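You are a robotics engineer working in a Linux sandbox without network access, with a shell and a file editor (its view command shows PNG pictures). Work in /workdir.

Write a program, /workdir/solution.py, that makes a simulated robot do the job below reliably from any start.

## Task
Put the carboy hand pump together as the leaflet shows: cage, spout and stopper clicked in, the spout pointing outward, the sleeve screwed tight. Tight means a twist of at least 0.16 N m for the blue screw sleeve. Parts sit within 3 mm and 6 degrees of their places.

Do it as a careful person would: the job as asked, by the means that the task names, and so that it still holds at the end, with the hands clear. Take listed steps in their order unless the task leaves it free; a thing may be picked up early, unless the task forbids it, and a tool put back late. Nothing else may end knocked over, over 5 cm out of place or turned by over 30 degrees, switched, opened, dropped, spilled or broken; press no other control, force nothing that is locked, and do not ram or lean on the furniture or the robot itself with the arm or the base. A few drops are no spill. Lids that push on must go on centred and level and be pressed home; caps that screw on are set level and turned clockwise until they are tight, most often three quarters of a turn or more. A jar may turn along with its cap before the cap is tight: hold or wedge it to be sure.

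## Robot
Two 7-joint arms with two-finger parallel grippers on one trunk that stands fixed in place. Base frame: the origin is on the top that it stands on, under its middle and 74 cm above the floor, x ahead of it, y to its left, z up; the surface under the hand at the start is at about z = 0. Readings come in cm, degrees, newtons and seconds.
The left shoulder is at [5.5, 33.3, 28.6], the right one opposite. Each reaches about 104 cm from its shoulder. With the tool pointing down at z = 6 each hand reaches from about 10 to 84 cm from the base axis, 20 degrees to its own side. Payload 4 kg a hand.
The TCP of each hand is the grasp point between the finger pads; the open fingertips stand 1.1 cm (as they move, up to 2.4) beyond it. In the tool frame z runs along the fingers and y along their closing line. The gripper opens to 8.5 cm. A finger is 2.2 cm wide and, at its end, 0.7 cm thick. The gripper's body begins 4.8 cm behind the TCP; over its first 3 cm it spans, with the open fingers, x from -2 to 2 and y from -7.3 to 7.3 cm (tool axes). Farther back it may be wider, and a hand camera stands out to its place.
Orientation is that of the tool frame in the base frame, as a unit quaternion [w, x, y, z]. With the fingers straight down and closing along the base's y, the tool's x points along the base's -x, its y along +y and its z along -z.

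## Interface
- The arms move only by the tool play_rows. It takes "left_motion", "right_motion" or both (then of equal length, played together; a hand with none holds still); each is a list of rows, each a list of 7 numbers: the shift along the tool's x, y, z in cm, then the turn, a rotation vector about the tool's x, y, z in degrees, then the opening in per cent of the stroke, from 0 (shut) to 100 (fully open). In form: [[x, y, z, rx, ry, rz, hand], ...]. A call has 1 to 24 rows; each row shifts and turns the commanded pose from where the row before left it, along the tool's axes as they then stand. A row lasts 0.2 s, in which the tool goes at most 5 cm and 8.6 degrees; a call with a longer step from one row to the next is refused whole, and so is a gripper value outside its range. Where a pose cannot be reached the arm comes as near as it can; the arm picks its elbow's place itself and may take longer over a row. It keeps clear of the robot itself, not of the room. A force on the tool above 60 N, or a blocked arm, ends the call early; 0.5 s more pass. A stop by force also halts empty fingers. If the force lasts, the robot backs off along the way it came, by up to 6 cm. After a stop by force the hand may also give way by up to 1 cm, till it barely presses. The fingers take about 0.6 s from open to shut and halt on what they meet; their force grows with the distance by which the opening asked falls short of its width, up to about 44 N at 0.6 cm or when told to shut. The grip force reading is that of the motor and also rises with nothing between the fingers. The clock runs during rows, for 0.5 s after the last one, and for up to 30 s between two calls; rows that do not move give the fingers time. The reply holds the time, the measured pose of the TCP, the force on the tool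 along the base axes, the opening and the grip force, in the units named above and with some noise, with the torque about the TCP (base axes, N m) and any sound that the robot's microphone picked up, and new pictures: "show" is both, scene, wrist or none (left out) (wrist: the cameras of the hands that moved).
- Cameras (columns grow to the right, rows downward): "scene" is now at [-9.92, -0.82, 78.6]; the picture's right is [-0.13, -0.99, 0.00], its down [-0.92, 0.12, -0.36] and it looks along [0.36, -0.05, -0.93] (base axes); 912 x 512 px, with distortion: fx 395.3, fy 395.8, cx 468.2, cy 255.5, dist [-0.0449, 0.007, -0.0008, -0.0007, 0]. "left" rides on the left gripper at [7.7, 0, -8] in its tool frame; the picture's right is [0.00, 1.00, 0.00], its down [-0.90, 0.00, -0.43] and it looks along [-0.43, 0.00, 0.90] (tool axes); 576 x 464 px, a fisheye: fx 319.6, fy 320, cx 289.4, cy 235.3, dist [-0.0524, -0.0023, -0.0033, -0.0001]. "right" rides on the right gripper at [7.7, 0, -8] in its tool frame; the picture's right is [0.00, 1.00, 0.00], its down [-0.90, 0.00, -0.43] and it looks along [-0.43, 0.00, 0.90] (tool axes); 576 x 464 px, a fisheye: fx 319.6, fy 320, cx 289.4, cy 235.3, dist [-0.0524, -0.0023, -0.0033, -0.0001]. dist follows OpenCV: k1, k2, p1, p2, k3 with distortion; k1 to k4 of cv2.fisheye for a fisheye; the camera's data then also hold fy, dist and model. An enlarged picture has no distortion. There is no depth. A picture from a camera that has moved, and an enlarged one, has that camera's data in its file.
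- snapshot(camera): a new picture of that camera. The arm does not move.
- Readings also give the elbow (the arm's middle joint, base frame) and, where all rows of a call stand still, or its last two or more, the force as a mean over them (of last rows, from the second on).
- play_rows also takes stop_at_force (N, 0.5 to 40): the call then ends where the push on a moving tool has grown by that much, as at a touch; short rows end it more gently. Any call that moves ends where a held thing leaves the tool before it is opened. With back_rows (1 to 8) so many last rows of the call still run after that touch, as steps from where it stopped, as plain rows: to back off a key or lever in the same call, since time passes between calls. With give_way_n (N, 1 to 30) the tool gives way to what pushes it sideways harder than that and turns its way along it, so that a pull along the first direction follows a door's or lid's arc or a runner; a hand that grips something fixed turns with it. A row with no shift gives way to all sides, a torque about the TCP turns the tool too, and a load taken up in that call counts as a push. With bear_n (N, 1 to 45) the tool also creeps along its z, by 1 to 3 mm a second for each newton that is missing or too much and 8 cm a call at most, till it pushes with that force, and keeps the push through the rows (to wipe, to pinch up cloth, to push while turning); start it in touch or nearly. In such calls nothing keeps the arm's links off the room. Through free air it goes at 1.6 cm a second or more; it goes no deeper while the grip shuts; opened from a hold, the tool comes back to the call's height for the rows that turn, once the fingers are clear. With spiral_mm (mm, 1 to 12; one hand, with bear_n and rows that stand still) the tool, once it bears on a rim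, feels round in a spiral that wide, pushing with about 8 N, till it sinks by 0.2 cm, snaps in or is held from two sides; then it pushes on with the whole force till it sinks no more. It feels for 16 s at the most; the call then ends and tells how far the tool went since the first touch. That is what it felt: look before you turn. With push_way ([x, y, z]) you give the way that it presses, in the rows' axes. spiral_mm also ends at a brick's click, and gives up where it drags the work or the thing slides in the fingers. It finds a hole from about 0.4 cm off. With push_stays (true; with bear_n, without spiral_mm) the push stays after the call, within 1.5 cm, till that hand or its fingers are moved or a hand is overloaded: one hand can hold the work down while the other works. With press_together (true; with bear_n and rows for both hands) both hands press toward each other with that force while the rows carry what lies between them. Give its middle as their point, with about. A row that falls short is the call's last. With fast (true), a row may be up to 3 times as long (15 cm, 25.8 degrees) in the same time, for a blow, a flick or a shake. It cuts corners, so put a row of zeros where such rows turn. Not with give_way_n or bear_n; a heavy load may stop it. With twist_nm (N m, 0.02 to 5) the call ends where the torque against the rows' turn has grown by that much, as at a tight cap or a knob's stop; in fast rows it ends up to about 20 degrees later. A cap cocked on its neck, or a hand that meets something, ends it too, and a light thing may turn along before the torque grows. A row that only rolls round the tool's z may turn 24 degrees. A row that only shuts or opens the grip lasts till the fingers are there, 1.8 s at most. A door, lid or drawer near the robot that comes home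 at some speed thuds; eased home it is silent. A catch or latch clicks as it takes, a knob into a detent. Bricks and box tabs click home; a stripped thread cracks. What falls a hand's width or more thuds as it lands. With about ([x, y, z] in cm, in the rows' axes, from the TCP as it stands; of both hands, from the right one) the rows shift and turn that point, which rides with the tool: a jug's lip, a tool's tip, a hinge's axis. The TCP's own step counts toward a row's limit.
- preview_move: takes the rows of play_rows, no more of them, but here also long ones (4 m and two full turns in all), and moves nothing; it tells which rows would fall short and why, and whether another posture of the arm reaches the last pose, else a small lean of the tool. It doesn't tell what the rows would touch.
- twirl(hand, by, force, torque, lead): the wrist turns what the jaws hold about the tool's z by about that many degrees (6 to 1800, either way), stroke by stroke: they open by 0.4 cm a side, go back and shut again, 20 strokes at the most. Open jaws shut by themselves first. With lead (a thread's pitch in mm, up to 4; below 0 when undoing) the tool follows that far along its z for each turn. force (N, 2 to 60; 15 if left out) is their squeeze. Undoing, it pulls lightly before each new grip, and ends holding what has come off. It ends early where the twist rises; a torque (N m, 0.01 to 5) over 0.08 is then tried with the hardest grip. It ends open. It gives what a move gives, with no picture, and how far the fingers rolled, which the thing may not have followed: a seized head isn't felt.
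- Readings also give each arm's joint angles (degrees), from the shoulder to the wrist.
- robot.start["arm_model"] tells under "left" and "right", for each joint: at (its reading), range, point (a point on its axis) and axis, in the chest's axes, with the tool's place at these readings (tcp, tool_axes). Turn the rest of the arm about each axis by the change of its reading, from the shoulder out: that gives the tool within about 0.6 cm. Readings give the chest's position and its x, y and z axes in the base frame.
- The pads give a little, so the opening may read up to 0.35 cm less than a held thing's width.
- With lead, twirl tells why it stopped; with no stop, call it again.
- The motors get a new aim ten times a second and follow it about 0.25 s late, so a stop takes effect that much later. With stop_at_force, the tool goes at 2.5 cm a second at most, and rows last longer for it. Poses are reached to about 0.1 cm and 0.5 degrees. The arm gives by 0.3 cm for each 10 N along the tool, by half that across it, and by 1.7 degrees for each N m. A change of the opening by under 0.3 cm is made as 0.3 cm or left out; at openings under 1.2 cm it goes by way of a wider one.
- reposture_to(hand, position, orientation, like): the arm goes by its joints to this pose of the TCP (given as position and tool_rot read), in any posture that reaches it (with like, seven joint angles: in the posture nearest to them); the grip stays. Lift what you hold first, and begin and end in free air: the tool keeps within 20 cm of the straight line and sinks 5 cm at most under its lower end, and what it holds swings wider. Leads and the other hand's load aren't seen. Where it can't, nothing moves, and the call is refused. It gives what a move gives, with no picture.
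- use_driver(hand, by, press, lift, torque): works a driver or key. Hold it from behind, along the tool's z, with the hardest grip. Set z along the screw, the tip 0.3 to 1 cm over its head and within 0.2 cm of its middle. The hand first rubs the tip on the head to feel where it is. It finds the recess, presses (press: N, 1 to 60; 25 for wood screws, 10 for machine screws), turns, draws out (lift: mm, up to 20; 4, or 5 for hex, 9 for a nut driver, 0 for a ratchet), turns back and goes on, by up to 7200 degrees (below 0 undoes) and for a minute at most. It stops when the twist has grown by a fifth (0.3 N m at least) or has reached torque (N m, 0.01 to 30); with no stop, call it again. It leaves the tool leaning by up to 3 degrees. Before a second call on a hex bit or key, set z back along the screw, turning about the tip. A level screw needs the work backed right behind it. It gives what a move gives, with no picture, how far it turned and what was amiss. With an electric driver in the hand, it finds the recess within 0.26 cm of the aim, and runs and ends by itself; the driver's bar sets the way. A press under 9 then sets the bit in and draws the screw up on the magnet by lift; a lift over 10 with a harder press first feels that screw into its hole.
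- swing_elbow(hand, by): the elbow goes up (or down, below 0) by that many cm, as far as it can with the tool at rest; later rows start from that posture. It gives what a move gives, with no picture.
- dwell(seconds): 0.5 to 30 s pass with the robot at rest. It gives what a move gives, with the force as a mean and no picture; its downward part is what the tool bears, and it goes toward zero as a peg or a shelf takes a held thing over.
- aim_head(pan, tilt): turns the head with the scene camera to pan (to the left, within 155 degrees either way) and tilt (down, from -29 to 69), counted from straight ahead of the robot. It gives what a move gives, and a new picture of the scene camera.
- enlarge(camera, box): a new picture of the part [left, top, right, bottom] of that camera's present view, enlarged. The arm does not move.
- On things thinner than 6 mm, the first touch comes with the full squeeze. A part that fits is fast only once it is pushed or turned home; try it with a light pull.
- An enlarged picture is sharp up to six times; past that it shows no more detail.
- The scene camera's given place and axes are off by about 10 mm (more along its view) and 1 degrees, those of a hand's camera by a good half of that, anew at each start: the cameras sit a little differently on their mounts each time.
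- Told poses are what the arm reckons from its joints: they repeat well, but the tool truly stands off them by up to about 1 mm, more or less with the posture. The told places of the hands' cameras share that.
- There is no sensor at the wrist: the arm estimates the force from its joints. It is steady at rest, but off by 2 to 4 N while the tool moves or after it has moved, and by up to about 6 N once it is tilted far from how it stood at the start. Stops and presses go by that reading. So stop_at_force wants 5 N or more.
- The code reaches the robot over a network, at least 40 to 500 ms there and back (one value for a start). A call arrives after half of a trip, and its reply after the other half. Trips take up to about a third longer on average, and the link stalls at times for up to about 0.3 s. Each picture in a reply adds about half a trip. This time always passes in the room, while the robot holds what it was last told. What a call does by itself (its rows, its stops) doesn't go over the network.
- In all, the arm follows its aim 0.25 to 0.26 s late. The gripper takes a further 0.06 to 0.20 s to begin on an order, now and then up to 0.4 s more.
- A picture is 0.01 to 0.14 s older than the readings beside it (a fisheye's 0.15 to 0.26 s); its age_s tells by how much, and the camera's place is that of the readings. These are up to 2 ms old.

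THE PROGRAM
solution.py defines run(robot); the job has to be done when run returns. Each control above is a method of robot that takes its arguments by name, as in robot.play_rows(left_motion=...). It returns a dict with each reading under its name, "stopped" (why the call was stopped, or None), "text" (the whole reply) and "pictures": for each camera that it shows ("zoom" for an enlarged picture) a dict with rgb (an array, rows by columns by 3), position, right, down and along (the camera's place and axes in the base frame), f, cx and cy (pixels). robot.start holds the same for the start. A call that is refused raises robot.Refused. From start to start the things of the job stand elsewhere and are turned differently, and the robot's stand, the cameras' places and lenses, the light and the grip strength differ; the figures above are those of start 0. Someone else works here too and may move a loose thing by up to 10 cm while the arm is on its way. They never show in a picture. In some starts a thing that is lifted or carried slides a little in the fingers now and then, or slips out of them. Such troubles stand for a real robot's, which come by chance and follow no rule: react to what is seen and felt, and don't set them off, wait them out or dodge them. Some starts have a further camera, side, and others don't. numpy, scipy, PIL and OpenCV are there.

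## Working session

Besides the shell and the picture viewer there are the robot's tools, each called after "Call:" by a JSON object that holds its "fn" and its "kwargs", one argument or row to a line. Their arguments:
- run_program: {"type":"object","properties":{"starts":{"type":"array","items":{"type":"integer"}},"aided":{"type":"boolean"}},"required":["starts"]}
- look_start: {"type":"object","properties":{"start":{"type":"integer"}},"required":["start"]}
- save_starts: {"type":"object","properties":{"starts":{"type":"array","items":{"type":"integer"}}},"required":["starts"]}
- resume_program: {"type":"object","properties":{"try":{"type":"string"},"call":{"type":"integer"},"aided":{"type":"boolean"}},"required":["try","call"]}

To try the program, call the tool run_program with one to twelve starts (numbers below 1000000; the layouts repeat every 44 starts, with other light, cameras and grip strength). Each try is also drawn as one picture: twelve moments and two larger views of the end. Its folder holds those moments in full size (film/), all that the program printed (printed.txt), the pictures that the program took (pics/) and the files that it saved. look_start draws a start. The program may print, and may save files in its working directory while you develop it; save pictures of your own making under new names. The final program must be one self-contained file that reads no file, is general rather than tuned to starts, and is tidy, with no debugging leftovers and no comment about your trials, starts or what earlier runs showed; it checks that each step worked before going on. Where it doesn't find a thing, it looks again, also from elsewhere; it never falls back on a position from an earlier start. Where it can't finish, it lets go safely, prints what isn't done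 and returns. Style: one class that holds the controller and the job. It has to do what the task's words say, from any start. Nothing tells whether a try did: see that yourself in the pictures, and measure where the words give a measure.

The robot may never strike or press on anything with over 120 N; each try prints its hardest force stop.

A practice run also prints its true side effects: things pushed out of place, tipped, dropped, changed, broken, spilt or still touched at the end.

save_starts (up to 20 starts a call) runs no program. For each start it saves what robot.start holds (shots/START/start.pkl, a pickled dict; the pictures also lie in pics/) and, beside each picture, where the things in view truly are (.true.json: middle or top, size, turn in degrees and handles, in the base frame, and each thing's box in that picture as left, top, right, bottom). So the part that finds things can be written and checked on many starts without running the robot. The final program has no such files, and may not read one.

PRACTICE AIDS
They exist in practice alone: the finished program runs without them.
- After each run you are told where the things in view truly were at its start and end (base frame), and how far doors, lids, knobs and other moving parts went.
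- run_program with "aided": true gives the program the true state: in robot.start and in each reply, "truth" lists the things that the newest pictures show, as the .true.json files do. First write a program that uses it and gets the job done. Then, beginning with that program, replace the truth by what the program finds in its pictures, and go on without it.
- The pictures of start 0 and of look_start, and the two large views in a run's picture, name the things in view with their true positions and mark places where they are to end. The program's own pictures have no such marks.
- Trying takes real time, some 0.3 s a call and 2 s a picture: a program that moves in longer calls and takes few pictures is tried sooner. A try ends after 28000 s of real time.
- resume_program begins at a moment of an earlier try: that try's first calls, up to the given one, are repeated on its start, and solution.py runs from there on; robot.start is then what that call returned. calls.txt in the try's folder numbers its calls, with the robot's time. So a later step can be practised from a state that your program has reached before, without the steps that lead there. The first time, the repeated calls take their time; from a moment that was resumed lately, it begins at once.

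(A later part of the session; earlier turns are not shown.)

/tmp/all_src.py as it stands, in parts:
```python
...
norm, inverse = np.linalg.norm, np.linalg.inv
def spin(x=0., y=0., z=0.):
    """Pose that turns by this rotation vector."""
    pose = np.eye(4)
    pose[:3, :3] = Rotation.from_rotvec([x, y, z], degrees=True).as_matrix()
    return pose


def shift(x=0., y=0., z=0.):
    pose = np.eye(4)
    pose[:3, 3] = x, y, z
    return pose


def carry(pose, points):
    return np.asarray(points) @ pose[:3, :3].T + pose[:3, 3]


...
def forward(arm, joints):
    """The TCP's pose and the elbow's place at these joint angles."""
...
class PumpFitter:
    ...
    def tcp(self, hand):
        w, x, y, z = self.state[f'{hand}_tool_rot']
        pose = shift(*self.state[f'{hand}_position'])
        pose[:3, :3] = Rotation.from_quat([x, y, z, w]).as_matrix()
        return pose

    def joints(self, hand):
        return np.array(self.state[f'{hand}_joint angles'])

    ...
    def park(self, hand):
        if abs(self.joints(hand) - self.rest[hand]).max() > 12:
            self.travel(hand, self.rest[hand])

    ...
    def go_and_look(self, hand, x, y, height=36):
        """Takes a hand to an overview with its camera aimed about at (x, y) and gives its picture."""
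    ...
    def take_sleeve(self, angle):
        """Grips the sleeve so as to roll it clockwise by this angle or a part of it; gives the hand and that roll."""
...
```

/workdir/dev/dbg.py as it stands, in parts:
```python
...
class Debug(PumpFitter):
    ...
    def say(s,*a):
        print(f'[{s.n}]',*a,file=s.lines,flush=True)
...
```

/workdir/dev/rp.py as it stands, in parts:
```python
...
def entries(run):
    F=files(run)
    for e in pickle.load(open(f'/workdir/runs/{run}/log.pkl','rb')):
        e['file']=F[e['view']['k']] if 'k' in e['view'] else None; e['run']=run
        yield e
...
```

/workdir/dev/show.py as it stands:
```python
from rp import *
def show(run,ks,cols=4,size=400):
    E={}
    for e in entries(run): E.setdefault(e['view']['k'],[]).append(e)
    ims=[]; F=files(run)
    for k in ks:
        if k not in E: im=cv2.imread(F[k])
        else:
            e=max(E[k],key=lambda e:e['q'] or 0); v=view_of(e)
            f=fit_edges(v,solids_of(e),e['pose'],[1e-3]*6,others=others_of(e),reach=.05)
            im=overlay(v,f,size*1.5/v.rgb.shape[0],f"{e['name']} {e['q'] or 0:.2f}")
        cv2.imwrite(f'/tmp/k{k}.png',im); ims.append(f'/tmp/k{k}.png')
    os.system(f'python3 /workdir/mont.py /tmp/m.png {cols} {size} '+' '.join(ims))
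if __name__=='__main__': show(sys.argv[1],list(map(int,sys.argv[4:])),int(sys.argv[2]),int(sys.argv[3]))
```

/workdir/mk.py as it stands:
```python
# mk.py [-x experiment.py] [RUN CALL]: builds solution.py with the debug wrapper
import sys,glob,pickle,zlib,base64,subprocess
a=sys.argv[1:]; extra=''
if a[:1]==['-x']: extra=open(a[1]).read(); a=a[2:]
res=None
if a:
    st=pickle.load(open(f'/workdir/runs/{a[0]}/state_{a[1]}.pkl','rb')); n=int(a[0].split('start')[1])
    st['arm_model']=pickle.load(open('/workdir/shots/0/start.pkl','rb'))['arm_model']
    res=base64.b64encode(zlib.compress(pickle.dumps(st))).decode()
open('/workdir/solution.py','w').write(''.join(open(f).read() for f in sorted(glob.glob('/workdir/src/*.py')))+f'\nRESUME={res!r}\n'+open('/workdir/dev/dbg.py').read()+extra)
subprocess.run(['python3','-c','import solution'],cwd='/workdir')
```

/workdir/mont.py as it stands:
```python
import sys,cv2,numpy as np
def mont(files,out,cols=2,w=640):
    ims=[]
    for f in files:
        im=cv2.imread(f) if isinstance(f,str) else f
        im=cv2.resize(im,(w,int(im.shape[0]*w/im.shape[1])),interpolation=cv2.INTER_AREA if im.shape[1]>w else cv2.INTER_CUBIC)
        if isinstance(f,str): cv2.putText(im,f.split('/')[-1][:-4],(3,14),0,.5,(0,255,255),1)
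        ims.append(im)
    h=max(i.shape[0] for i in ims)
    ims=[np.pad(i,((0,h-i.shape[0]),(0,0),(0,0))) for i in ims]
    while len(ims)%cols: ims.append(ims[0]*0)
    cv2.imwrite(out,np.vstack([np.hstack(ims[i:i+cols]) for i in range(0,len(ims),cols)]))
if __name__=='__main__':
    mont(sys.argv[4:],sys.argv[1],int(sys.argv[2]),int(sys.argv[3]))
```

View /tmp/m.png

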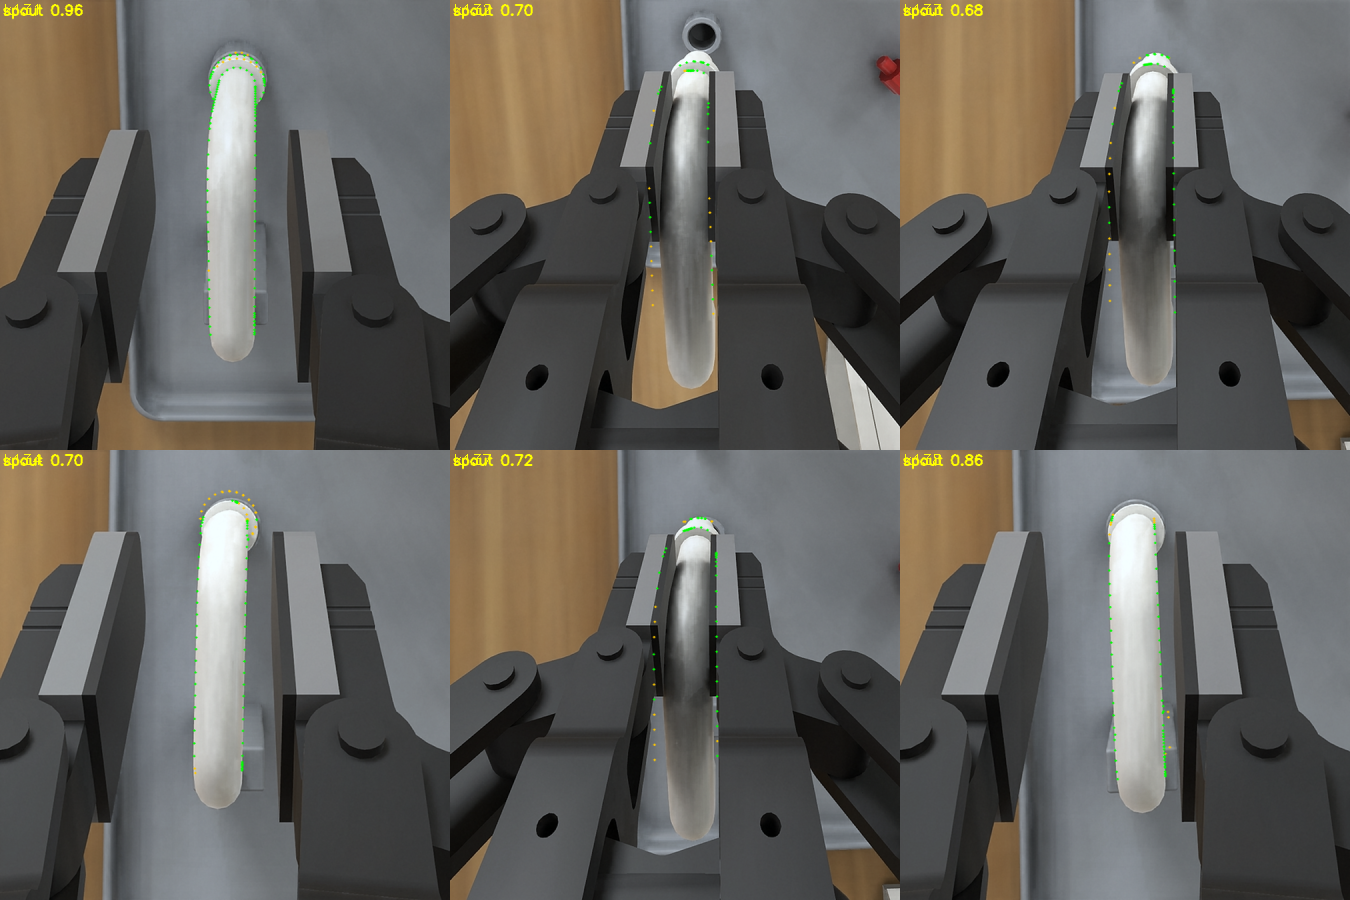

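```bash
cd /workdir; cat > dev/slides.py <<'E'
from rp import *
H={'valve':2,'cage':2.6,'bellows':4.6,'top':3.7,'sleeve':5.3,'stopper':2,'spout':0}
for run in sys.argv[1:]:
    last=None; out=[]
    for e in entries(run):
        if e['kind']=='held' and e['truth'] is not None:
            c=carry(inverse(e['view']['tcp'])@e['truth'],[0,0,H[e['name']]/2])
            if last and last[0]==e['name'] and e['n']-last[2]<25 and norm(c-last[1])>.2: out.append((e['n'],e['name'],(c-last[1]).round(2).tolist()))
            last=e['name'],c,e['n']
    print(run,out)
E
cd dev; python3 slides.py 020_start1 020_start6 020_start9 018_start2; cd ..; ./lg 020_start6 270 600 'route|leaflet|glide right  ' | head -120
```

```text
020_start1 [(459, 'spout', [-2.09, 0.05, 1.24]), (479, 'spout', [2.06, -0.17, -1.3]), (484, 'spout', [-1.99, 0.09, 1.12]), (530, 'spout', [-2.04, 0.06, 1.2]), (546, 'spout', [6.02, -0.11, -1.36])]
020_start6 [(150, 'cage', [-0.22, -0.04, -0.03]), (276, 'sleeve', [0.17, 0.02, -0.14]), (503, 'spout', [-0.81, -0.04, 0.73]), (517, 'spout', [0.75, 0.04, -0.64]), (536, 'spout', [-0.15, 0.05, 0.24]), (552, 'spout', [-2.19, -0.01, 1.05]), (571, 'spout', [0.85, -0.16, -0.63])]
020_start9 [(171, 'valve', [0.22, -0.05, -0.07]), (206, 'cage', [0.24, 0.04, 0.04])]
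018_start2 [(248, 'top', [0.42, 0.01, 0.12])]
[272] see#96 r body 1 [30.43 1.01 0.04] yaw 115 lean 1 q 0.71 share 0.70 sc 53.9 err [-0.05 0.08 0.04 -0.21]
[272] see#96 r body 24 [30.46 1.04 0.01] yaw 115 lean 0 q 0.66 share 0.58 sc 46.5 err [-0.02 0.11 0.01 -0.15]
[274] see#97 r body 1 [30.44 1.01 0.03] yaw 115 lean 1 q 0.73 share 0.76 sc 60.1 err [-0.04 0.08 0.03 0.01]
[276] held#98 sleeve w 5.95 (([0.03, 0.02, -0.07, -0.04, 0.04, -0.]), 'q 0.94', 'err [0.03 0.04 0.09] tilt 1/1')
[280] glide right STOP off [-0.05 -0.01 0.61] F [-1.2 -1.1 1.6] w 5.95
[284] see#99 r body 1 [30.4 0.97 0.03] yaw 114 lean 0 q 0.72 share 0.74 sc 54.3 err [-0.07 0.04 0.03 -0.5]
[284] see#99 r body 24 [30.45 1.02 0.02] yaw 115 lean 0 q 0.87 share 0.69 sc 70.5 err [-0.03 0.09 0.02 -0.32]
[285] SEAT#100 sleeve [0.04 0.01 0.05 0.02 -0.11 -0.] q 0.92 share 0.79 ('true', ([0.1 , 0.04, 9.6]), 0, 'yaw', 3.0, 'bodytilt', 0)
[288] see#101 r body 1 [30.48 1.08 0.04] yaw 115 lean 0 q 0.80 share 0.88 sc 66.5 err [0.01 0.16 0.04 -0.2]
[292] bear right 7 {} moved [0.06 0.03 -0.22] F [-2.6 -1.2 6.5] other [2.5 -2.5 -1.4]
[294] glide right off [-0.01 -0.02 -0.27] F [-1. 0.7 -1.1] w 6.97
[295] see#102 r body 1 [30.48 1.15 0.01] yaw 107 lean 0 q 0.76 share 0.75 sc 57.7 err [0.06 0.04 0.01 0.7]
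[295] RUN False 6.751749239524921 [30.4, 1.1, 9.3]
[301] see#103 r body 1 [28.76 0.08 0.05] yaw 104 lean 0 q 0.64 share 0.63 sc 49.5 err [0.05 0.14 0.05 -15.61]
[301] see#103 r body 24 [28.74 0.06 0.04] yaw 119 lean 0 q 0.79 share 0.89 sc 64.2 err [0.03 0.12 0.04 -0.64]
[301] PRINT sleeve: the body has moved
[301] SETBACK
[303] STEP sleeve
[306] see#104 r body 1 [28.75 0.05 0.06] yaw 119 lean 0 q 0.84 share 0.89 sc 66.6 err [0.04 0.11 0.06 -0.59]
[310] bear right 7 {} moved [-0.09 -0.03 -0.25] F [0.1 -1.1 6.5] other [2.5 -2.4 -1.5]
[313] see#105 r body 1 [28.71 -0.01 0.03] yaw 113 lean 0 q 0.65 share 0.74 sc 41.0 err [0.08 0.09 0.03 4.13]
[313] see#105 r body 24 [28.71 -0.02 -0.] yaw 109 lean 0 q 0.74 share 0.82 sc 49.0 err [0.07 0.07 -0. 0.05]
[313] RUN False 6.535374259141208 [28.7, 0.0, 9.1]
[319] see#106 r body 1 [27.73 -0.71 0.02] yaw 116 lean 0 q 0.79 share 0.71 sc 66.0 err [0.04 0.06 0.02 -0.44]
[319] PRINT sleeve: the body has moved
[319] SETBACK
[321] STEP sleeve
[330] see#111 r spout 72 [27.52 -24.19 0.5] yaw 2 lean 0 q 0.96 share 0.69 sc 17.4 err [-0.03 0.02 -0. 0.24]
[331] see#112 r spout 72 [27.53 -24.19 0.5] yaw 2 lean 0 q 0.95 share 0.69 sc 17.7 err [-0.02 0.02 -0. 0.25]
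[332] see#113 r spout 72 [27.54 -24.18 0.5] yaw 2 lean 0 q 0.96 share 0.70 sc 17.6 err [-0.01 0.03 0. 0.26]
[343] see#124 l spout 72 [27.44 -24.44 0.49] yaw 3 lean 0 q 0.96 share 0.66 sc 17.0 err [-0.11 -0.23 -0.01 0.88]
[344] see#125 l spout 72 [27.45 -24.44 0.49] yaw 3 lean 0 q 0.96 share 0.61 sc 17.1 err [-0.11 -0.23 -0.01 0.99]
[345] see#126 l spout 72 [27.44 -24.44 0.49] yaw 3 lean 0 q 0.96 share 0.63 sc 17.1 err [-0.11 -0.23 -0.01 0.86]
[347] see#128 l spout 72 [27.53 -24.86 0.11] yaw 2 lean 0 q 0.96 share 0.65 sc 15.1 err [-0.02 -0.65 -0.39 0.35]
[352] see#133 r stopper 27 [24.21 -23.37 1.2] yaw 164 lean 90 q 0.83 share 0.66 sc 4.5 err [0.05 0.11 0.] tilt 90/90
[353] see#134 l stopper 26 [69.83 -63.61 0.79] yaw -20 lean 90 q 0.57 share 0.32 sc 2.3 err [47.58 -40.72 -0.41] tilt 90/90
[359] see#135 r body 1 [27.75 -0.7 0.04] yaw 116 lean 0 q 0.78 share 0.90 sc 69.6 err [0.07 0.07 0.04 -0.45]
[363] bear right 7 {} moved [0.07 -0.04 -0.22] F [-1.3 -1.2 8.] other [1.2 -1.1 -0.2]
[365] glide right off [-0.14 0.03 -0.24] F [0.2 -0.9 -0.2] w 6.97
[366] see#136 r body 1 [27.93 -0.86 0.01] yaw 109 lean 0 q 0.80 share 0.80 sc 62.9 err [0.09 0.04 0.01 -0.4]
[366] RUN False 6.316160584089181 [27.8, -0.9, 8.9]
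[372] see#137 r body 1 [27.29 -1.28 0.02] yaw 114 lean 0 q 0.76 share 0.74 sc 63.5 err [0.02 0.1 0.02 -0.49]
[376] bear right 7 {} moved [0.08 0.05 -0.21] F [-0.4 -0.4 5.5] other [1.3 -1.1 -0.3]
[378] glide right off [-0.07 -0.04 -0.26] F [-0.9 0.1 0.4] w 7.07
[379] see#138 r body 1 [27.39 -1.31 0.03] yaw 113 lean 0 q 0.65 share 0.77 sc 41.8 err [0.12 0. 0.03 13.79]
[379] see#138 r body 24 [27.37 -1.34 0.01] yaw 99 lean 0 q 0.73 share 0.81 sc 49.3 err [0.1 -0.03 0.01 -0.33]
[379] RUN False 6.103523499955632 [27.3, -1.3, 8.7]
[385] see#139 r body 1 [26.45 -1.98 0.03] yaw 106 lean 0 q 0.76 share 0.70 sc 57.8 err [0.04 0.12 0.03 -0.47]
[385] PRINT sleeve: the body has moved
[385] SETBACK
[390] STEP sleeve
[393] see#140 r body 1 [26.46 -1.95 0.06] yaw 106 lean 0 q 0.75 share 0.89 sc 60.6 err [0.04 0.15 0.06 -0.43]
[397] bear right 7 {} moved [0.05 0.04 -0.03] F [-0.6 -0.4 8.] other [1.1 -1.1 -0.2]
[400] see#141 r body 1 [26.5 -2.03 0.05] yaw 101 lean 0 q 0.61 share 0.74 sc 38.8 err [0.06 -0.06 0.05 -112.73]
[400] see#141 r body 24 [26.49 -2.03 0.01] yaw -146 lean 0 q 0.80 share 0.83 sc 60.1 err [0.05 -0.06 0.01 -0.41]
[400] RUN True 6.088507757716043 [26.5, -2.0, 8.7]
[400] PLAN sleeve 2 ('right', 'cost 2.2 pitch 0', ([-0. , 0. , 4.67]), ([0., 0., 15.]), 6) 2.2s
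[406] see#142 r body 1 [25.33 -2.66 0.01] yaw -141 lean 0 q 0.65 share 0.70 sc 48.0 err [-0.07 0.05 0.01 -4.77]
[406] see#142 r body 24 [25.35 -2.66 0.01] yaw -136 lean 0 q 0.78 share 0.85 sc 59.1 err [-0.05 0.05 0.01 -0.17]
[406] PRINT sleeve: the body has moved
[406] SETBACK
[411] STEP sleeve
[414] see#143 r body 1 [25.32 -2.64 0.01] yaw -136 lean 0 q 0.79 share 0.88 sc 59.2 err [-0.08 0.07 0.01 -0.15]
[418] bear right 7 {} moved [0.03 -0.02 -0.02] F [-1.1 0. 6.4] other [1.2 -1.2 -0.3]
[421] see#144 r body 1 [25.39 -2.68 0.02] yaw -138 lean 0 q 0.57 share 0.62 sc 38.3 err [0.07 0.03 0.02 -92.11]
[421] see#144 r body 24 [25.37 -2.68 0.] yaw -46 lean 0 q 0.76 share 0.86 sc 58.0 err [0.06 0.02 0. -0.04]
[421] RUN True 6.088414669316225 [25.3, -2.7, 8.7]
[421] PLAN sleeve 2 ('right', 'cost 2.5 pitch 0', ([-0. , 0. , 4.67]), ([0., 0., -60.]), 3) 2.8s
[427] see#145 r body 1 [25.42 -2.62 0.05] yaw -46 lean 0 q 0.80 share 0.87 sc 61.2 err [0.11 0.08 0.05 -0.32]
[433] glide right off [0.03 0.06 -0.01] F [-0.2 0.2 0.5] w 5.95
[436] see#146 r body 1 [25.52 -2.42 0.04] yaw -106 lean 0 q 0.83 share 0.89 sc 63.2 err [0.11 -0.02 0.04 -0.19]
[436] MOVED [0.15 0.26 0.03 0.08 0.05 -0.15]
[436] PLAN sleeve 2 ('right', 'cost 1.1 pitch 0', ([-0. , 0. , 4.67]), None, 3) 0.2s
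[444] see#147 l body 1 [25.38 -2.55 0.01] yaw -106 lean 0 q 0.90 share 0.70 sc 50.5 err [-0.03 -0.15 0.01 0.02]
[452] see#148 r body 1 [24.96 -2.34 0.04] yaw -112 lean 0 q 0.83 share 0.79 sc 68.7 err [0. -0.03 0.04 -0.01]
[462] WIND True [(3, 1.3, 0.02, -0.15), (8, 1.6, 0.08, -0.2), (8, 2.1, 0.33, -0.26), (8, 3.4, 0.56, -0.54), (3, 6.4, 0.5, -0.56)]
[463] glide right off [0.35 -0.2 -0.15] F [-0.8 -0.4 -1.4] w 7.59
[467] see#149 r body 1 [24.5 -2.09 0.06] yaw -117 lean 0 q 0.86 share 0.73 sc 70.2 err [0.01 0.04 0.06 -0.07]
[468] SEAT#150 sleeve [0.05 0.02 0.09 0.01 -0.18 0.] q 0.78 share 0.80 ('true', ([-0.03, -0. , 8.7]), 0, 'yaw', 4.0, 'bodytilt', 0)
[468] STEP spout
[468] PLAN spout 57 ('right', 'cost 2.2 pitch 15', ([0.14, 0. , 6.85]), ([0., 0., -45.]), 7) 0.5s
[477] see#151 r body 1 [24.55 -2.03 0.06] yaw -117 lean 0 q 0.71 share 0.87 sc 48.9 err [0.06 0.1 0.06 0.14]
[477] see#151 r body 24 [24.54 -2.03 0.02] yaw -117 lean 0 q 0.69 share 0.83 sc 45.3 err [0.05 0.1 0.02 0.16]
[483] glide right off [0.07 0.03 0.01] F [-1.8 -0.4 0.4] w 6.01
[486] see#152 r body 1 [24.61 -1.94 0.06] yaw -162 lean 0 q 0.74 share 0.88 sc 58.9 err [0.01 0.03 0.06 -0.22]
[486] MOVED [0.11 0.15 0. 0.1 -0.09 -0.15]
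[486] PLAN spout 57 ('right', 'cost 0.9 pitch 15', ([0.14, 0. , 6.85]), None, 7) 0.2s
[486] PICK spout right open 2.5 pitch 15 lean 15
[494] see#153 r spout 1 [27.53 -24.21 0.52] yaw 2 lean 0 q 0.95 share 0.88 sc 16.2 err [-0.02 0. 0.02 0.27]
[499] held#154 spout w 1.2 (([-0.19, -0. , 0.08, -0.04, -7.28, 0.87]), 'q 0.82', 'err [0.14 0.03 -0.2 -0.59]')
[499] PRINT spout: the spout cannot be brought to its seat
[499] SETBACK
[503] held#155 spout w 1.2 (([-0.04, -0.01, 0.03, -0.1 , -0.16, 0.01]), 'q 0.81', 'err [-0.34 0.02 0.72 -0.83]')
[505] glide right STOP off [0.04 0.01 0.62] F [-1.4 0.1 1.] w 1.2
[508] see#156 r spout 1 [27.52 -24.26 0.54] yaw 2 lean 0 q 0.95 share 0.88 sc 17.1 err [0.07 0.05 0.04 -0.13]
[508] PUT [27.53 -24.21 0.52] 0
[509] STEP spout
[509] PLAN spout 57 ('right', 'cost 1.1 pitch 15', ([0.14, 0. , 6.85]), None, 7) 0.2s
[509] PICK spout right open 2.5 pitch 15 lean 15
[512] see#157 r spout 1 [27.5 -24.27 0.56] yaw 2 lean 0 q 0.94 share 0.87 sc 15.3 err [0.05 0.04 0.06 -0.16]
[517] held#158 spout w 1.2 (([0.12, 0.02, -0.04, -0.21, -1.29, -0.12]), 'q 0.68', 'err [-0.19 0.03 0.05 -1.1]')
[524] see#159 r body 1 [24.6 -1.88 0.12] yaw -162 lean 0 q 0.88 share 0.84 sc 48.4 err [0. 0.09 0.12 -0.16]
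[529] see#160 l body 1 [24.55 -1.95 0.05] yaw -162 lean 0 q 0.82 share 0.66 sc 45.0 err [-0.04 0.02 0.05 -0.25]
[534] see#161 r body 1 [24.65 -2.28 0.1] yaw -159 lean 0 q 0.83 share 0.72 sc 57.4 err [0.07 0.06 0.1 -0.63]
[536] held#162 spout w 1.2 (([0.06, 0.04, 0.03, -0. , -0.74, -0.15]), 'q 0.66', 'err [0.31 0.09 0.32 -0.5]')
[539] glide right STOP off [0.08 0.02 1.98] F [-0.2 -1. 2.] w 1.2
[542] see#163 r body 1 [24.64 -2.22 0.12] yaw -159 lean 0 q 0.82 share 0.82 sc 71.6 err [0.05 0.12 0.12 -0.55]
[544] held#164 spout w 1.2 (([-0.11, -0.03, -1.08, 0.73, -17.82, -1.68]), 'q 0.53', 'err [-0.07 -0.03 1.35 1.4]')
[546] glide right off [-0.07 -0.04 0.38] F [-3.7 -3.7 15.5] w 1.2
[547] glide right STOP off [-0.09 -0.07 2.97] F [-1.3 -1.7 2.8] w 1.2
[548] bear right 9 {'spiral_mm': 3} moved [-0.23 -0.21 -0.43] F [-2.9 -2.6 6.8] other [-0.3 -0.6 1.5]
[549] glide right off [0.11 0.01 -0.26] F [-0.9 -2.5 -0.3] w 1.2
[550] see#165 r body 1 [24.67 -2.4 0.12] yaw -159 lean 0 q 0.82 share 0.78 sc 55.5 err [-0.01 -0.06 0.12 -1.06]
[552] held#166 spout w 1.2 (([0.56, 0.02, -0.48, -0.22, 5.84, -0.6]), 'q 0.57', 'err [0.88 0.23 4.09 2.56]')
[554] glide right off [-0.1 -0.02 0.5] F [-2.3 -3.9 18.9] w 1.2
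[555] glide right STOP off [-0.08 -0.01 3.12] F [-1.8 -1.4 3.7] w 1.2
[556] bear right 9 {'spiral_mm': 4} moved [-0.13 -0.2 -0.11] F [3.8 -2.7 9.2] other [-0.5 -5. 5.1]
[557] glide right off [-0.03 -0.01 -0.83] F [4.2 1.3 -13.4] w 1.2
[557] PRINT spout: the spout does not go in
[557] SETBACK
```

```bash
cd /workdir; ./lg 020_start6 557 600 'leaflet' | head -30; echo ----; ./lg 020_start6 295 301 'xx'; echo; ./lg 020_start9 50 80 'route'; ./lg 020_start9 285 390 'held#|leaflet'| head -50
```

```text
[557] glide right off [-0.03 -0.01 -0.83] F [4.2 1.3 -13.4] w 1.2
[557] PRINT spout: the spout does not go in
[557] SETBACK
[559] glide left off [0.65 0.15 -0.62] F [2. -1.4 -1.] w 2.6
[562] route left [28.01 32.87 36.] [0 -13 0 108 0 85 50] 2 0.0s
[565] route right [28.58 -24.23 10.84] [-6 34 -27 116 6 60 155] 2 0.2s
[571] held#167 spout w 1.2 (([-0.53, -0.09, -0.12, -0.23, -6.77, 1.97]), 'q 0.52', 'err [-0.37 0.06 2.86 0.81]')
[572] play_rows {} ['stopped in row 2 (right hand): the force on the tool passed its limit at 103 N (the readings are from after th']
[572] glide right STOP off [0.81 -0.37 3.19] F [-0.9 1.3 -0.1] w 1.2
[573] glide right STOP off [0.53 -0.21 3.65] F [-1.4 2.1 1.2] w 1.2
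[576] unseen#168 spout
[588] PRINT spout: the spout is not where it was
[588] STEP spout
[588] route right [27.92 -18.89 36.] [32 -7 0 103 0 84 148] 2 0.0s
[591] route left [27.93 18.88 36.] [33 -7 0 103 0 84 147] 2 0.0s
----
[295] see#102 r body 1 [30.48 1.15 0.01] yaw 107 lean 0 q 0.76 share 0.75 sc 57.7 err [0.06 0.04 0.01 0.7]
[295] RUN False 6.751749239524921 [30.4, 1.1, 9.3]
[296] route right [30.3 1.18 17.44] [54 23 0 104 0 53 112] 2 0.1s
[301] see#103 r body 1 [28.76 0.08 0.05] yaw 104 lean 0 q 0.64 share 0.63 sc 49.5 err [0.05 0.14 0.05 -15.61]
[301] see#103 r body 24 [28.74 0.06 0.04] yaw 119 lean 0 q 0.79 share 0.89 sc 64.2 err [0.03 0.12 0.04 -0.64]
[301] PRINT sleeve: the body has moved
[301] SETBACK

[53] see#15 l body 1 [19. 2.45 0.71] yaw -26 lean 0 q 0.82 share 0.80 sc 68.7 err [-0.32 -0.22 0.71 -0.84]
[57] see#16 l body 1 [19.85 2.86 0.74] yaw -26 lean 1 q 0.82 share 0.72 sc 64.7 err [0.53 0.18 0.74 -1.09]
[62] see#17 l body 1 [19.34 2.9 0.84] yaw -26 lean 1 q 0.80 share 0.64 sc 56.5 err [0.02 0.23 0.84 -0.6]
[66] see#18 l body 1 [19.54 1.91 0.48] yaw -26 lean 0 q 0.83 share 0.90 sc 63.1 err [0.21 -0.77 0.48 -1.09]
[66] mount left [-0.54 0.06 0.86 0.03 0.78 -0.63] err [0.09 -0.01 0.01 -0.09]
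[73] see#19 r body 1 [19.77 3.09 1.16] yaw -25 lean 1 q 0.81 share 0.71 sc 68.9 err [0.45 0.41 1.16 0.04]
[75] see#20 r body 1 [19.6 3.12 1.27] yaw -25 lean 0 q 0.77 share 0.61 sc 59.1 err [0.27 0.44 1.27 0.11]
[78] unseen#21 body
[78] PRINT looking round: the body is not where it was
[78] SETBACK
[287] see#103 r sleeve 1 [29.49 -22.46 0.54] yaw -0 lean 0 q 0.88 share 0.97 sc 40.8 err [-0.01 -0.06 0.09] tilt 0/0
[292] route right [19.39 2.78 21.04] [71 26 0 93 2 75 8] 3 0.1s
[296] see#105 r body 1 [19.57 2.76 0.01] yaw -25 lean 1 q 0.72 share 0.71 sc 59.5 err [0.14 -0.01 0.01 0.1]
[298] see#106 r body 1 [19.51 2.69 0.01] yaw -25 lean 1 q 0.74 share 0.80 sc 64.3 err [0.09 -0.09 0.01 0.04]
[305] glide right off [-0.05 0.22 0.56] F [-1.1 -1.4 11.7] w 5.89
[306] glide right off [0.04 -0.05 -0.36] F [0.2 0.7 -4.2] w 5.89
[308] unseen#108 body
[309] PRINT sleeve: the body is not where it was
[309] SETBACK
[311] route right [27.92 -18.89 36.] [32 -7 0 103 0 84 148] 2 0.0s
[315] route left [27.92 18.9 35.99] [32 -7 0 103 0 84 148] 2 0.0s
[318] route left [27.98 32.87 35.99] [0 -13 0 108 0 85 50] 2 0.0s
[320] route right [53.59 -8.08 36.27] [18 34 -22 52 12 96 145] 2 0.0s
[323] route right [27.99 -32.85 36.] [0 -13 0 108 0 85 50] 2 0.0s
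[326] route left [53.55 12.08 36.26] [12 31 -24 57 12 94 148] 2 0.0s
[330] route left [27.98 32.87 35.99] [0 -13 0 108 0 85 50] 2 0.0s
[333] route right [29.53 -39.28 35.82] [-69 -12 -41 104 -8 85 -150] 2 0.0s
[337] route right [27.99 -32.85 36.] [0 -13 0 108 0 85 50] 2 0.0s
[340] route left [29.52 39.28 35.81] [-69 -12 -41 104 -8 85 -150] 2 0.0s
[344] route left [27.98 32.87 35.99] [0 -13 0 108 0 85 50] 2 0.0s
[347] route right [21.87 -1.94 36.] [63 5 0 92 0 84 117] 2 0.0s
[351] route right [27.99 -32.85 36.] [0 -13 0 108 0 85 50] 2 0.0s
[354] route left [21.88 1.95 36.] [63 5 0 92 0 84 117] 2 0.0s
[359] route left [27.98 32.87 35.99] [0 -13 0 108 0 85 50] 2 0.0s
[361] route right [54.75 -36.45 35.74] [12 25 28 67 -12 91 -151] 2 0.1s
[365] route right [27.99 -32.85 36.] [0 -13 0 108 0 85 50] 2 0.0s
[368] route left [54.74 36.46 35.74] [12 25 28 67 -12 91 -151] 2 0.0s
[372] route left [27.98 32.87 35.99] [0 -13 0 108 0 85 50] 2 0.0s
[375] route right [19.88 21.93 9.85] [71 39 0 93 -14 35 -135] 2 0.1s
[381] play_rows {} ['stopped in row 3 (right hand): the arm was blocked; the commanded pose is now the measured one']
[381] glide right STOP off [0.23 0.72 2.29] F [0.3 -3.6 3.5] w 5.96
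[382] glide right STOP off [0.22 0.73 4.85] F [0.7 -1.8 1.4] w 5.92
[385] unseen#122 sleeve
[387] PRINT sleeve: the sleeve is not where it was
[387] STEP sleeve
[387] route right [27.92 -18.89 36.] [32 -7 0 103 0 84 148] 2 0.0s
```

View /workdir/runs/020_start9/film.png

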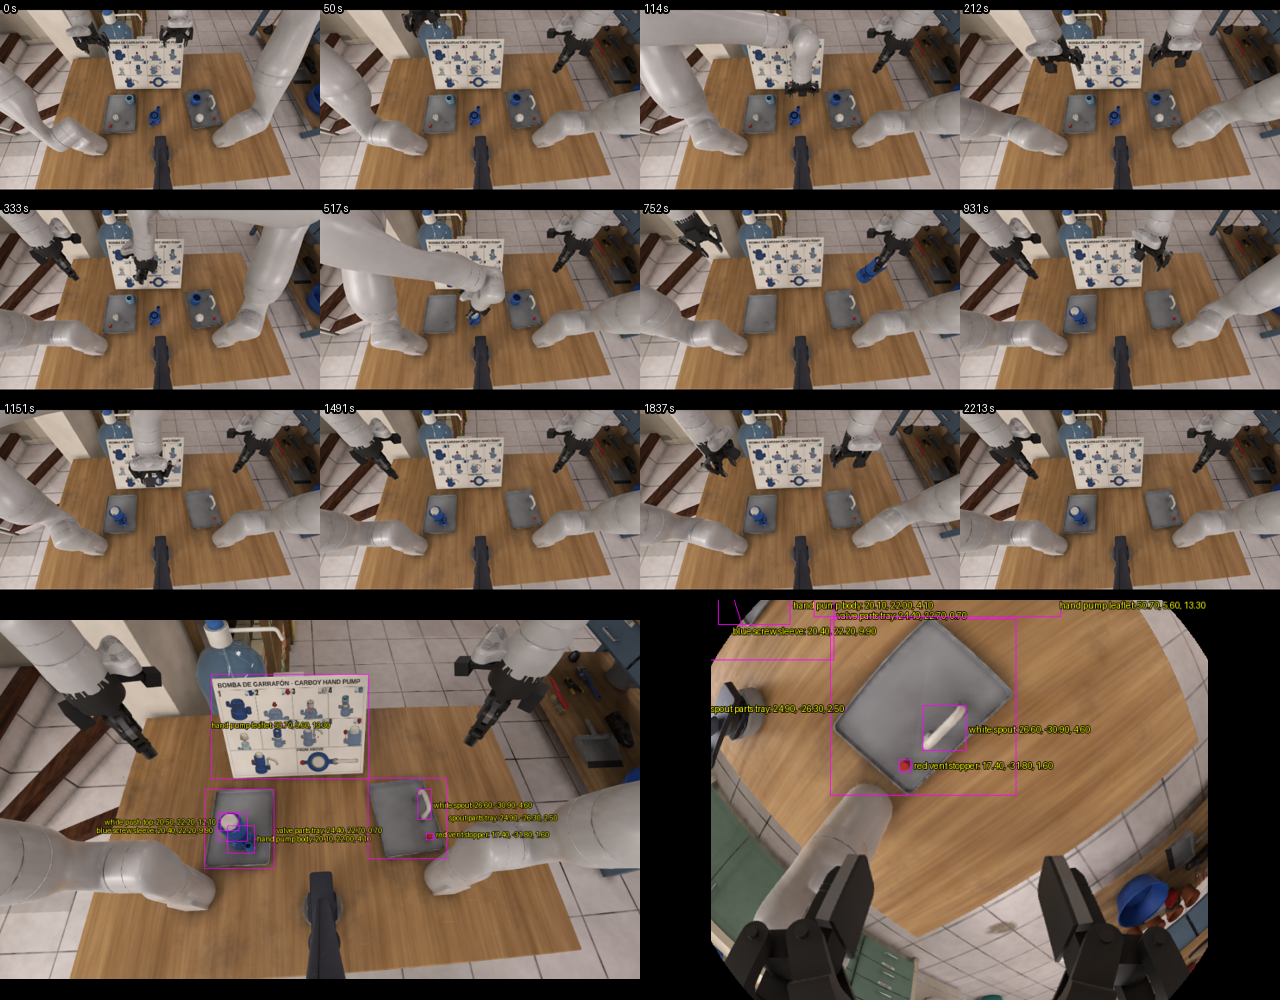

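```bash
cd /workdir; ls runs/020_start6/*.pkl; cat > dev/x2.py <<'E'
class Trial(Debug):
    def call(s,control,**a):
        h=a.get('hand'); j0=s.joints(h) if control=='reposture_to' else None; t0=s.state['time']
        r=super().call(control,**a)
        if control=='reposture_to':
            j1=s.joints(h); P=[forward(s.arms[h],j0+(j1-j0)*f)[0][:3,3] for f in (0,.5,1)]
            s.say('HOP',h,np.round(j0).astype(int),'like',np.round(a['like']).astype(int),'got',np.round(j1).astype(int),'mid',P[1]-(P[0]+P[2])/2,round(s.state['time']-t0,1),r['text'][:0])
            s.last=r
        return r
    def work(s):
        s.fitted['sleeve']=shift(z=6.75); s.poses.pop('sleeve'); s.poses['body']=shift(30.48,1.15)@spin(z=107); s.opening['right']=7
        s.say('J',s.joints('right'),s.tcp('right')[:3,3])
        try: s.take_sleeve(270)
        except Setback as e: print(e)
        print(s.last['text'][:600])
        s.park('right'); s.go_and_look('right',34,-19); s.go_and_look('right',28,-2); s.park('right')
E
python3 mk.py -x dev/x2.py 020_start6 $(ls runs/020_start6/ | grep state_2 | sed 's/state_//; s/.pkl//' | sort -n | tail -1); grep STEP runs/020_start6/log.txt | head -8
```

```text
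runs/020_start6/log.pkl
runs/020_start6/state_1050.pkl
runs/020_start6/state_1207.pkl
runs/020_start6/state_122.pkl
runs/020_start6/state_1361.pkl
runs/020_start6/state_179.pkl
runs/020_start6/state_193.pkl
runs/020_start6/state_230.pkl
runs/020_start6/state_256.pkl
runs/020_start6/state_303.pkl
runs/020_start6/state_321.pkl
runs/020_start6/state_390.pkl
runs/020_start6/state_411.pkl
runs/020_start6/state_468.pkl
runs/020_start6/state_509.pkl
runs/020_start6/state_58.pkl
runs/020_start6/state_588.pkl
runs/020_start6/state_739.pkl
runs/020_start6/state_889.pkl
[58] STEP valve
[122] STEP cage
[179] STEP bellows
[193] STEP bellows
[230] STEP top
[256] STEP sleeve
[303] STEP sleeve
[321] STEP sleeve
```

Call:
{"fn": "resume_program", "kwargs": {
  "try": "020_start6",
  "call": 295,
  "aided": true
}}

```text
start 6: the program ran to its end; ended at 639 s after 17 calls; force stops 0; side effects: none; picture: runs/021_start6/film.png
truly, at the start (base frame, cm): hand pump body middle [30.2, 1.5, 3.7], turned 115.0 degrees; red mushroom valve middle [26.1, 26.2, 1.4], turned 109.0 degrees; pale blue bellows middle [34.9, 30.5, 2.7], turned -173.0 degrees; white push top middle [22.2, -14.7, 2.3], turned -32.0 degrees; white valve cage middle [21.8, 27.0, 1.7], turned 80.0 degrees; blue screw sleeve middle [34.6, -17.3, 3.1], turned -12.0 degrees; white spout middle [30.7, -24.1, 4.6], turned 2.0 degrees; red vent stopper middle [23.2, -23.4, 1.2], turned 23.0 degrees; hand pump leaflet middle [53.7, 5.2, 13.3], turned -87.0 degrees; valve parts tray middle [28.7, 28.2, 0.7], turned -91.0 degrees; spout parts tray middle [29.2, -19.4, 2.5], turned -88.0 degrees
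truly, at the end (base frame, cm): hand pump body middle [28.4, 0.4, 3.7], turned 120.0 degrees; red mushroom valve middle [28.6, 0.0, 7.1], turned 62.0 degrees; pale blue bellows middle [28.6, 0.0, 8.3], turned -6.0 degrees; white push top middle [28.6, 0.0, 11.7], turned -105.0 degrees; white valve cage middle [28.6, 0.0, 7.3], turned -162.0 degrees; blue screw sleeve middle [28.6, 0.0, 9.3], turned -138.0 degrees; white spout middle [30.7, -24.1, 4.6], turned 2.0 degrees; red vent stopper middle [23.2, -23.2, 1.2], turned 74.0 degrees; valve parts tray middle [28.7, 28.2, 0.7], turned -91.0 degrees; spout parts tray middle [29.2, -19.4, 2.5], turned -88.0 degrees
[262] the body has moved
[262] time: 612.8
left_position: [28.04, 32.88, 36.0]
left_tool_rot: [0.001, 0.906, -0.423, 0.0]
left_ft_force: [2.5, -2.5, -1.4]
left_wrist_torque: [0.23, 0.14, -0.26]
left_gripper_width: 5.15
left_finger_force: 0.1
left_joint angles: [1.0, -12.7, 0.9, 107.6, 0.1, 85.2, 49.8]
left_elbow: [-3.21, 33.71, 69.62]
right_position: [30.44, 1.19, 17.43]
right_tool_rot: [-0.002, 0.116, 0.993, -0.001]
right_ft_force: [-0.1, -0.5, -0.2]
right_wrist_torque: [0.0, -0.19, -0.19]
right_gripper_width: 7.67
right_finger_force: 0.0
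right_joint angles: [52.0, 23.8, -2.9, 102.9, 1.3, 53.5, 111.3]
right_elbow: [16.81,
```

```bash
cd /workdir; ./lg 021_start6 0 1000 'xx'; cat runs/021_start6/calls.txt | tail -19; cd dev; python3 show.py 020_start6 3 450 101 102 103
```

```text
[256] J [99.1 38.3 70.7 105.3 -39.8 65.8 -125.2] [30.47 1.12 17.18]
[257] route right [30.37 1.23 17.42] [54 23 0 103 0 53 113] 2 0.2s
[258] HOP right [99 38 71 105 -40 66 -125] like [88 35 53 105 -30 63 -66] got [86 34 51 105 -29 62 -67] mid [-0.03 -0.23 -0.29] 4.2 
[259] HOP right [86 34 51 105 -29 62 -67] like [77 31 35 104 -20 60 -6] got [75 30 32 104 -18 59 -8] mid [-0.07 -0.2 -0.2] 4.0 
[260] HOP right [75 30 32 104 -18 59 -8] like [66 27 18 104 -10 56 53] got [63 27 13 104 -8 56 51] mid [-0.08 -0.18 -0.2] 4.1 
[261] HOP right [63 27 13 104 -8 56 51] like [54 23 0 103 0 53 113] got [52 24 -3 103 1 54 111] mid [-0.04 -0.1 -0.16] 4.1 
[262] see#0 r body 1 [28.66 0.12 0.04] yaw 103 lean 0 q 0.62 share 0.63 sc 47.2 err [0.05 0.08 0.04 -16.84]
[262] see#0 r body 24 [28.65 0.12 0.04] yaw 120 lean 0 q 0.82 share 0.90 sc 66.9 err [0.05 0.08 0.04 -0.11]
[262] PRINT the body has moved
[262] PRINT time: 612.8
left_tool_rot: [0.001, 0.906, -0.423, 0.0]
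left_wrist_torque: [0.23, 0.14, -0.26]
left_joint angles: [1.0, -12.7, 0.9, 107.6, 0.1, 85.2, 49.8]
right_wrist_torque: [0.0, -0.19, -0.19]
[262] route right [28. -32.87 36.] [0 -13 0 108 0 85 50] 2 0.0s
[263] HOP right [52 24 -3 103 1 54 111] like [35 12 -2 104 1 64 91] got [34 12 -3 105 1 64 91] mid [0.8 0.17 0.16] 3.7 
[264] HOP right [34 12 -3 105 1 64 91] like [17 -1 -1 106 0 75 70] got [24 -1 6 106 0 75 70] mid [0.74 -0.22 0.18] 2.2 
[265] HOP right [24 -1 6 106 0 75 70] like [0 -13 0 108 0 85 50] got [1 -13 1 108 0 85 50] mid [0.51 -0.56 0.21] 2.1 
[265] route right [27.92 -18.89 36.] [32 -7 0 103 0 84 148] 2 0.0s
[266] HOP right [1 -13 1 108 0 85 50] like [17 -10 0 105 0 84 99] got [16 -10 -1 106 0 84 98] mid [0.25 -0.1 0.01] 3.6 
[267] HOP right [16 -10 -1 106 0 84 98] like [32 -7 0 103 0 84 148] got [28 -7 -3 103 0 84 148] mid [0.27 -0.03 0.01] 3.5 
[268] route right [21.88 -1.94 36.] [63 5 0 92 0 84 117] 2 0.0s
[269] HOP right [28 -7 -3 103 0 84 148] like [46 -1 -2 97 0 84 133] got [35 -1 -12 97 0 84 132] mid [0.37 -0.05 0.05] 2.5 
[270] HOP right [35 -1 -12 97 0 84 132] like [63 5 0 92 0 84 117] got [56 5 -7 91 1 84 116] mid [0.42 0.04 0.07] 2.2 
[271] route right [28. -32.87 36.] [0 -13 0 108 0 85 50] 2 0.0s
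[272] HOP right [56 5 -7 91 1 84 116] like [28 -4 -3 100 0 84 83] got [28 -4 -3 100 0 84 84] mid [1.42 0.26 0.12] 3.4 
[273] HOP right [28 -4 -3 100 0 84 84] like [0 -13 0 108 0 85 50] got [3 -13 2 108 1 85 49] mid [1.11 -0.53 0.13] 2.8 
[273] WALL {'play_rows': (1, 1), 'reposture_to': (13, 40), 'enlarge': (1, 1), 'snapshot': (2, 2)} total 46 cpu 2
294 594.3 s play_rows
295 594.7 s enlarge
296 596.4 s play_rows
297 600.6 s reposture_to
298 604.6 s reposture_to
299 608.7 s reposture_to
300 612.8 s reposture_to
301 613.1 s enlarge
302 616.5 s reposture_to
303 618.7 s reposture_to
304 620.8 s reposture_to
305 624.4 s reposture_to
306 627.9 s reposture_to
307 628.3 s snapshot
308 630.4 s reposture_to
309 632.6 s reposture_to
310 633.0 s snapshot
311 636.0 s reposture_to
312 638.8 s reposture_to
```

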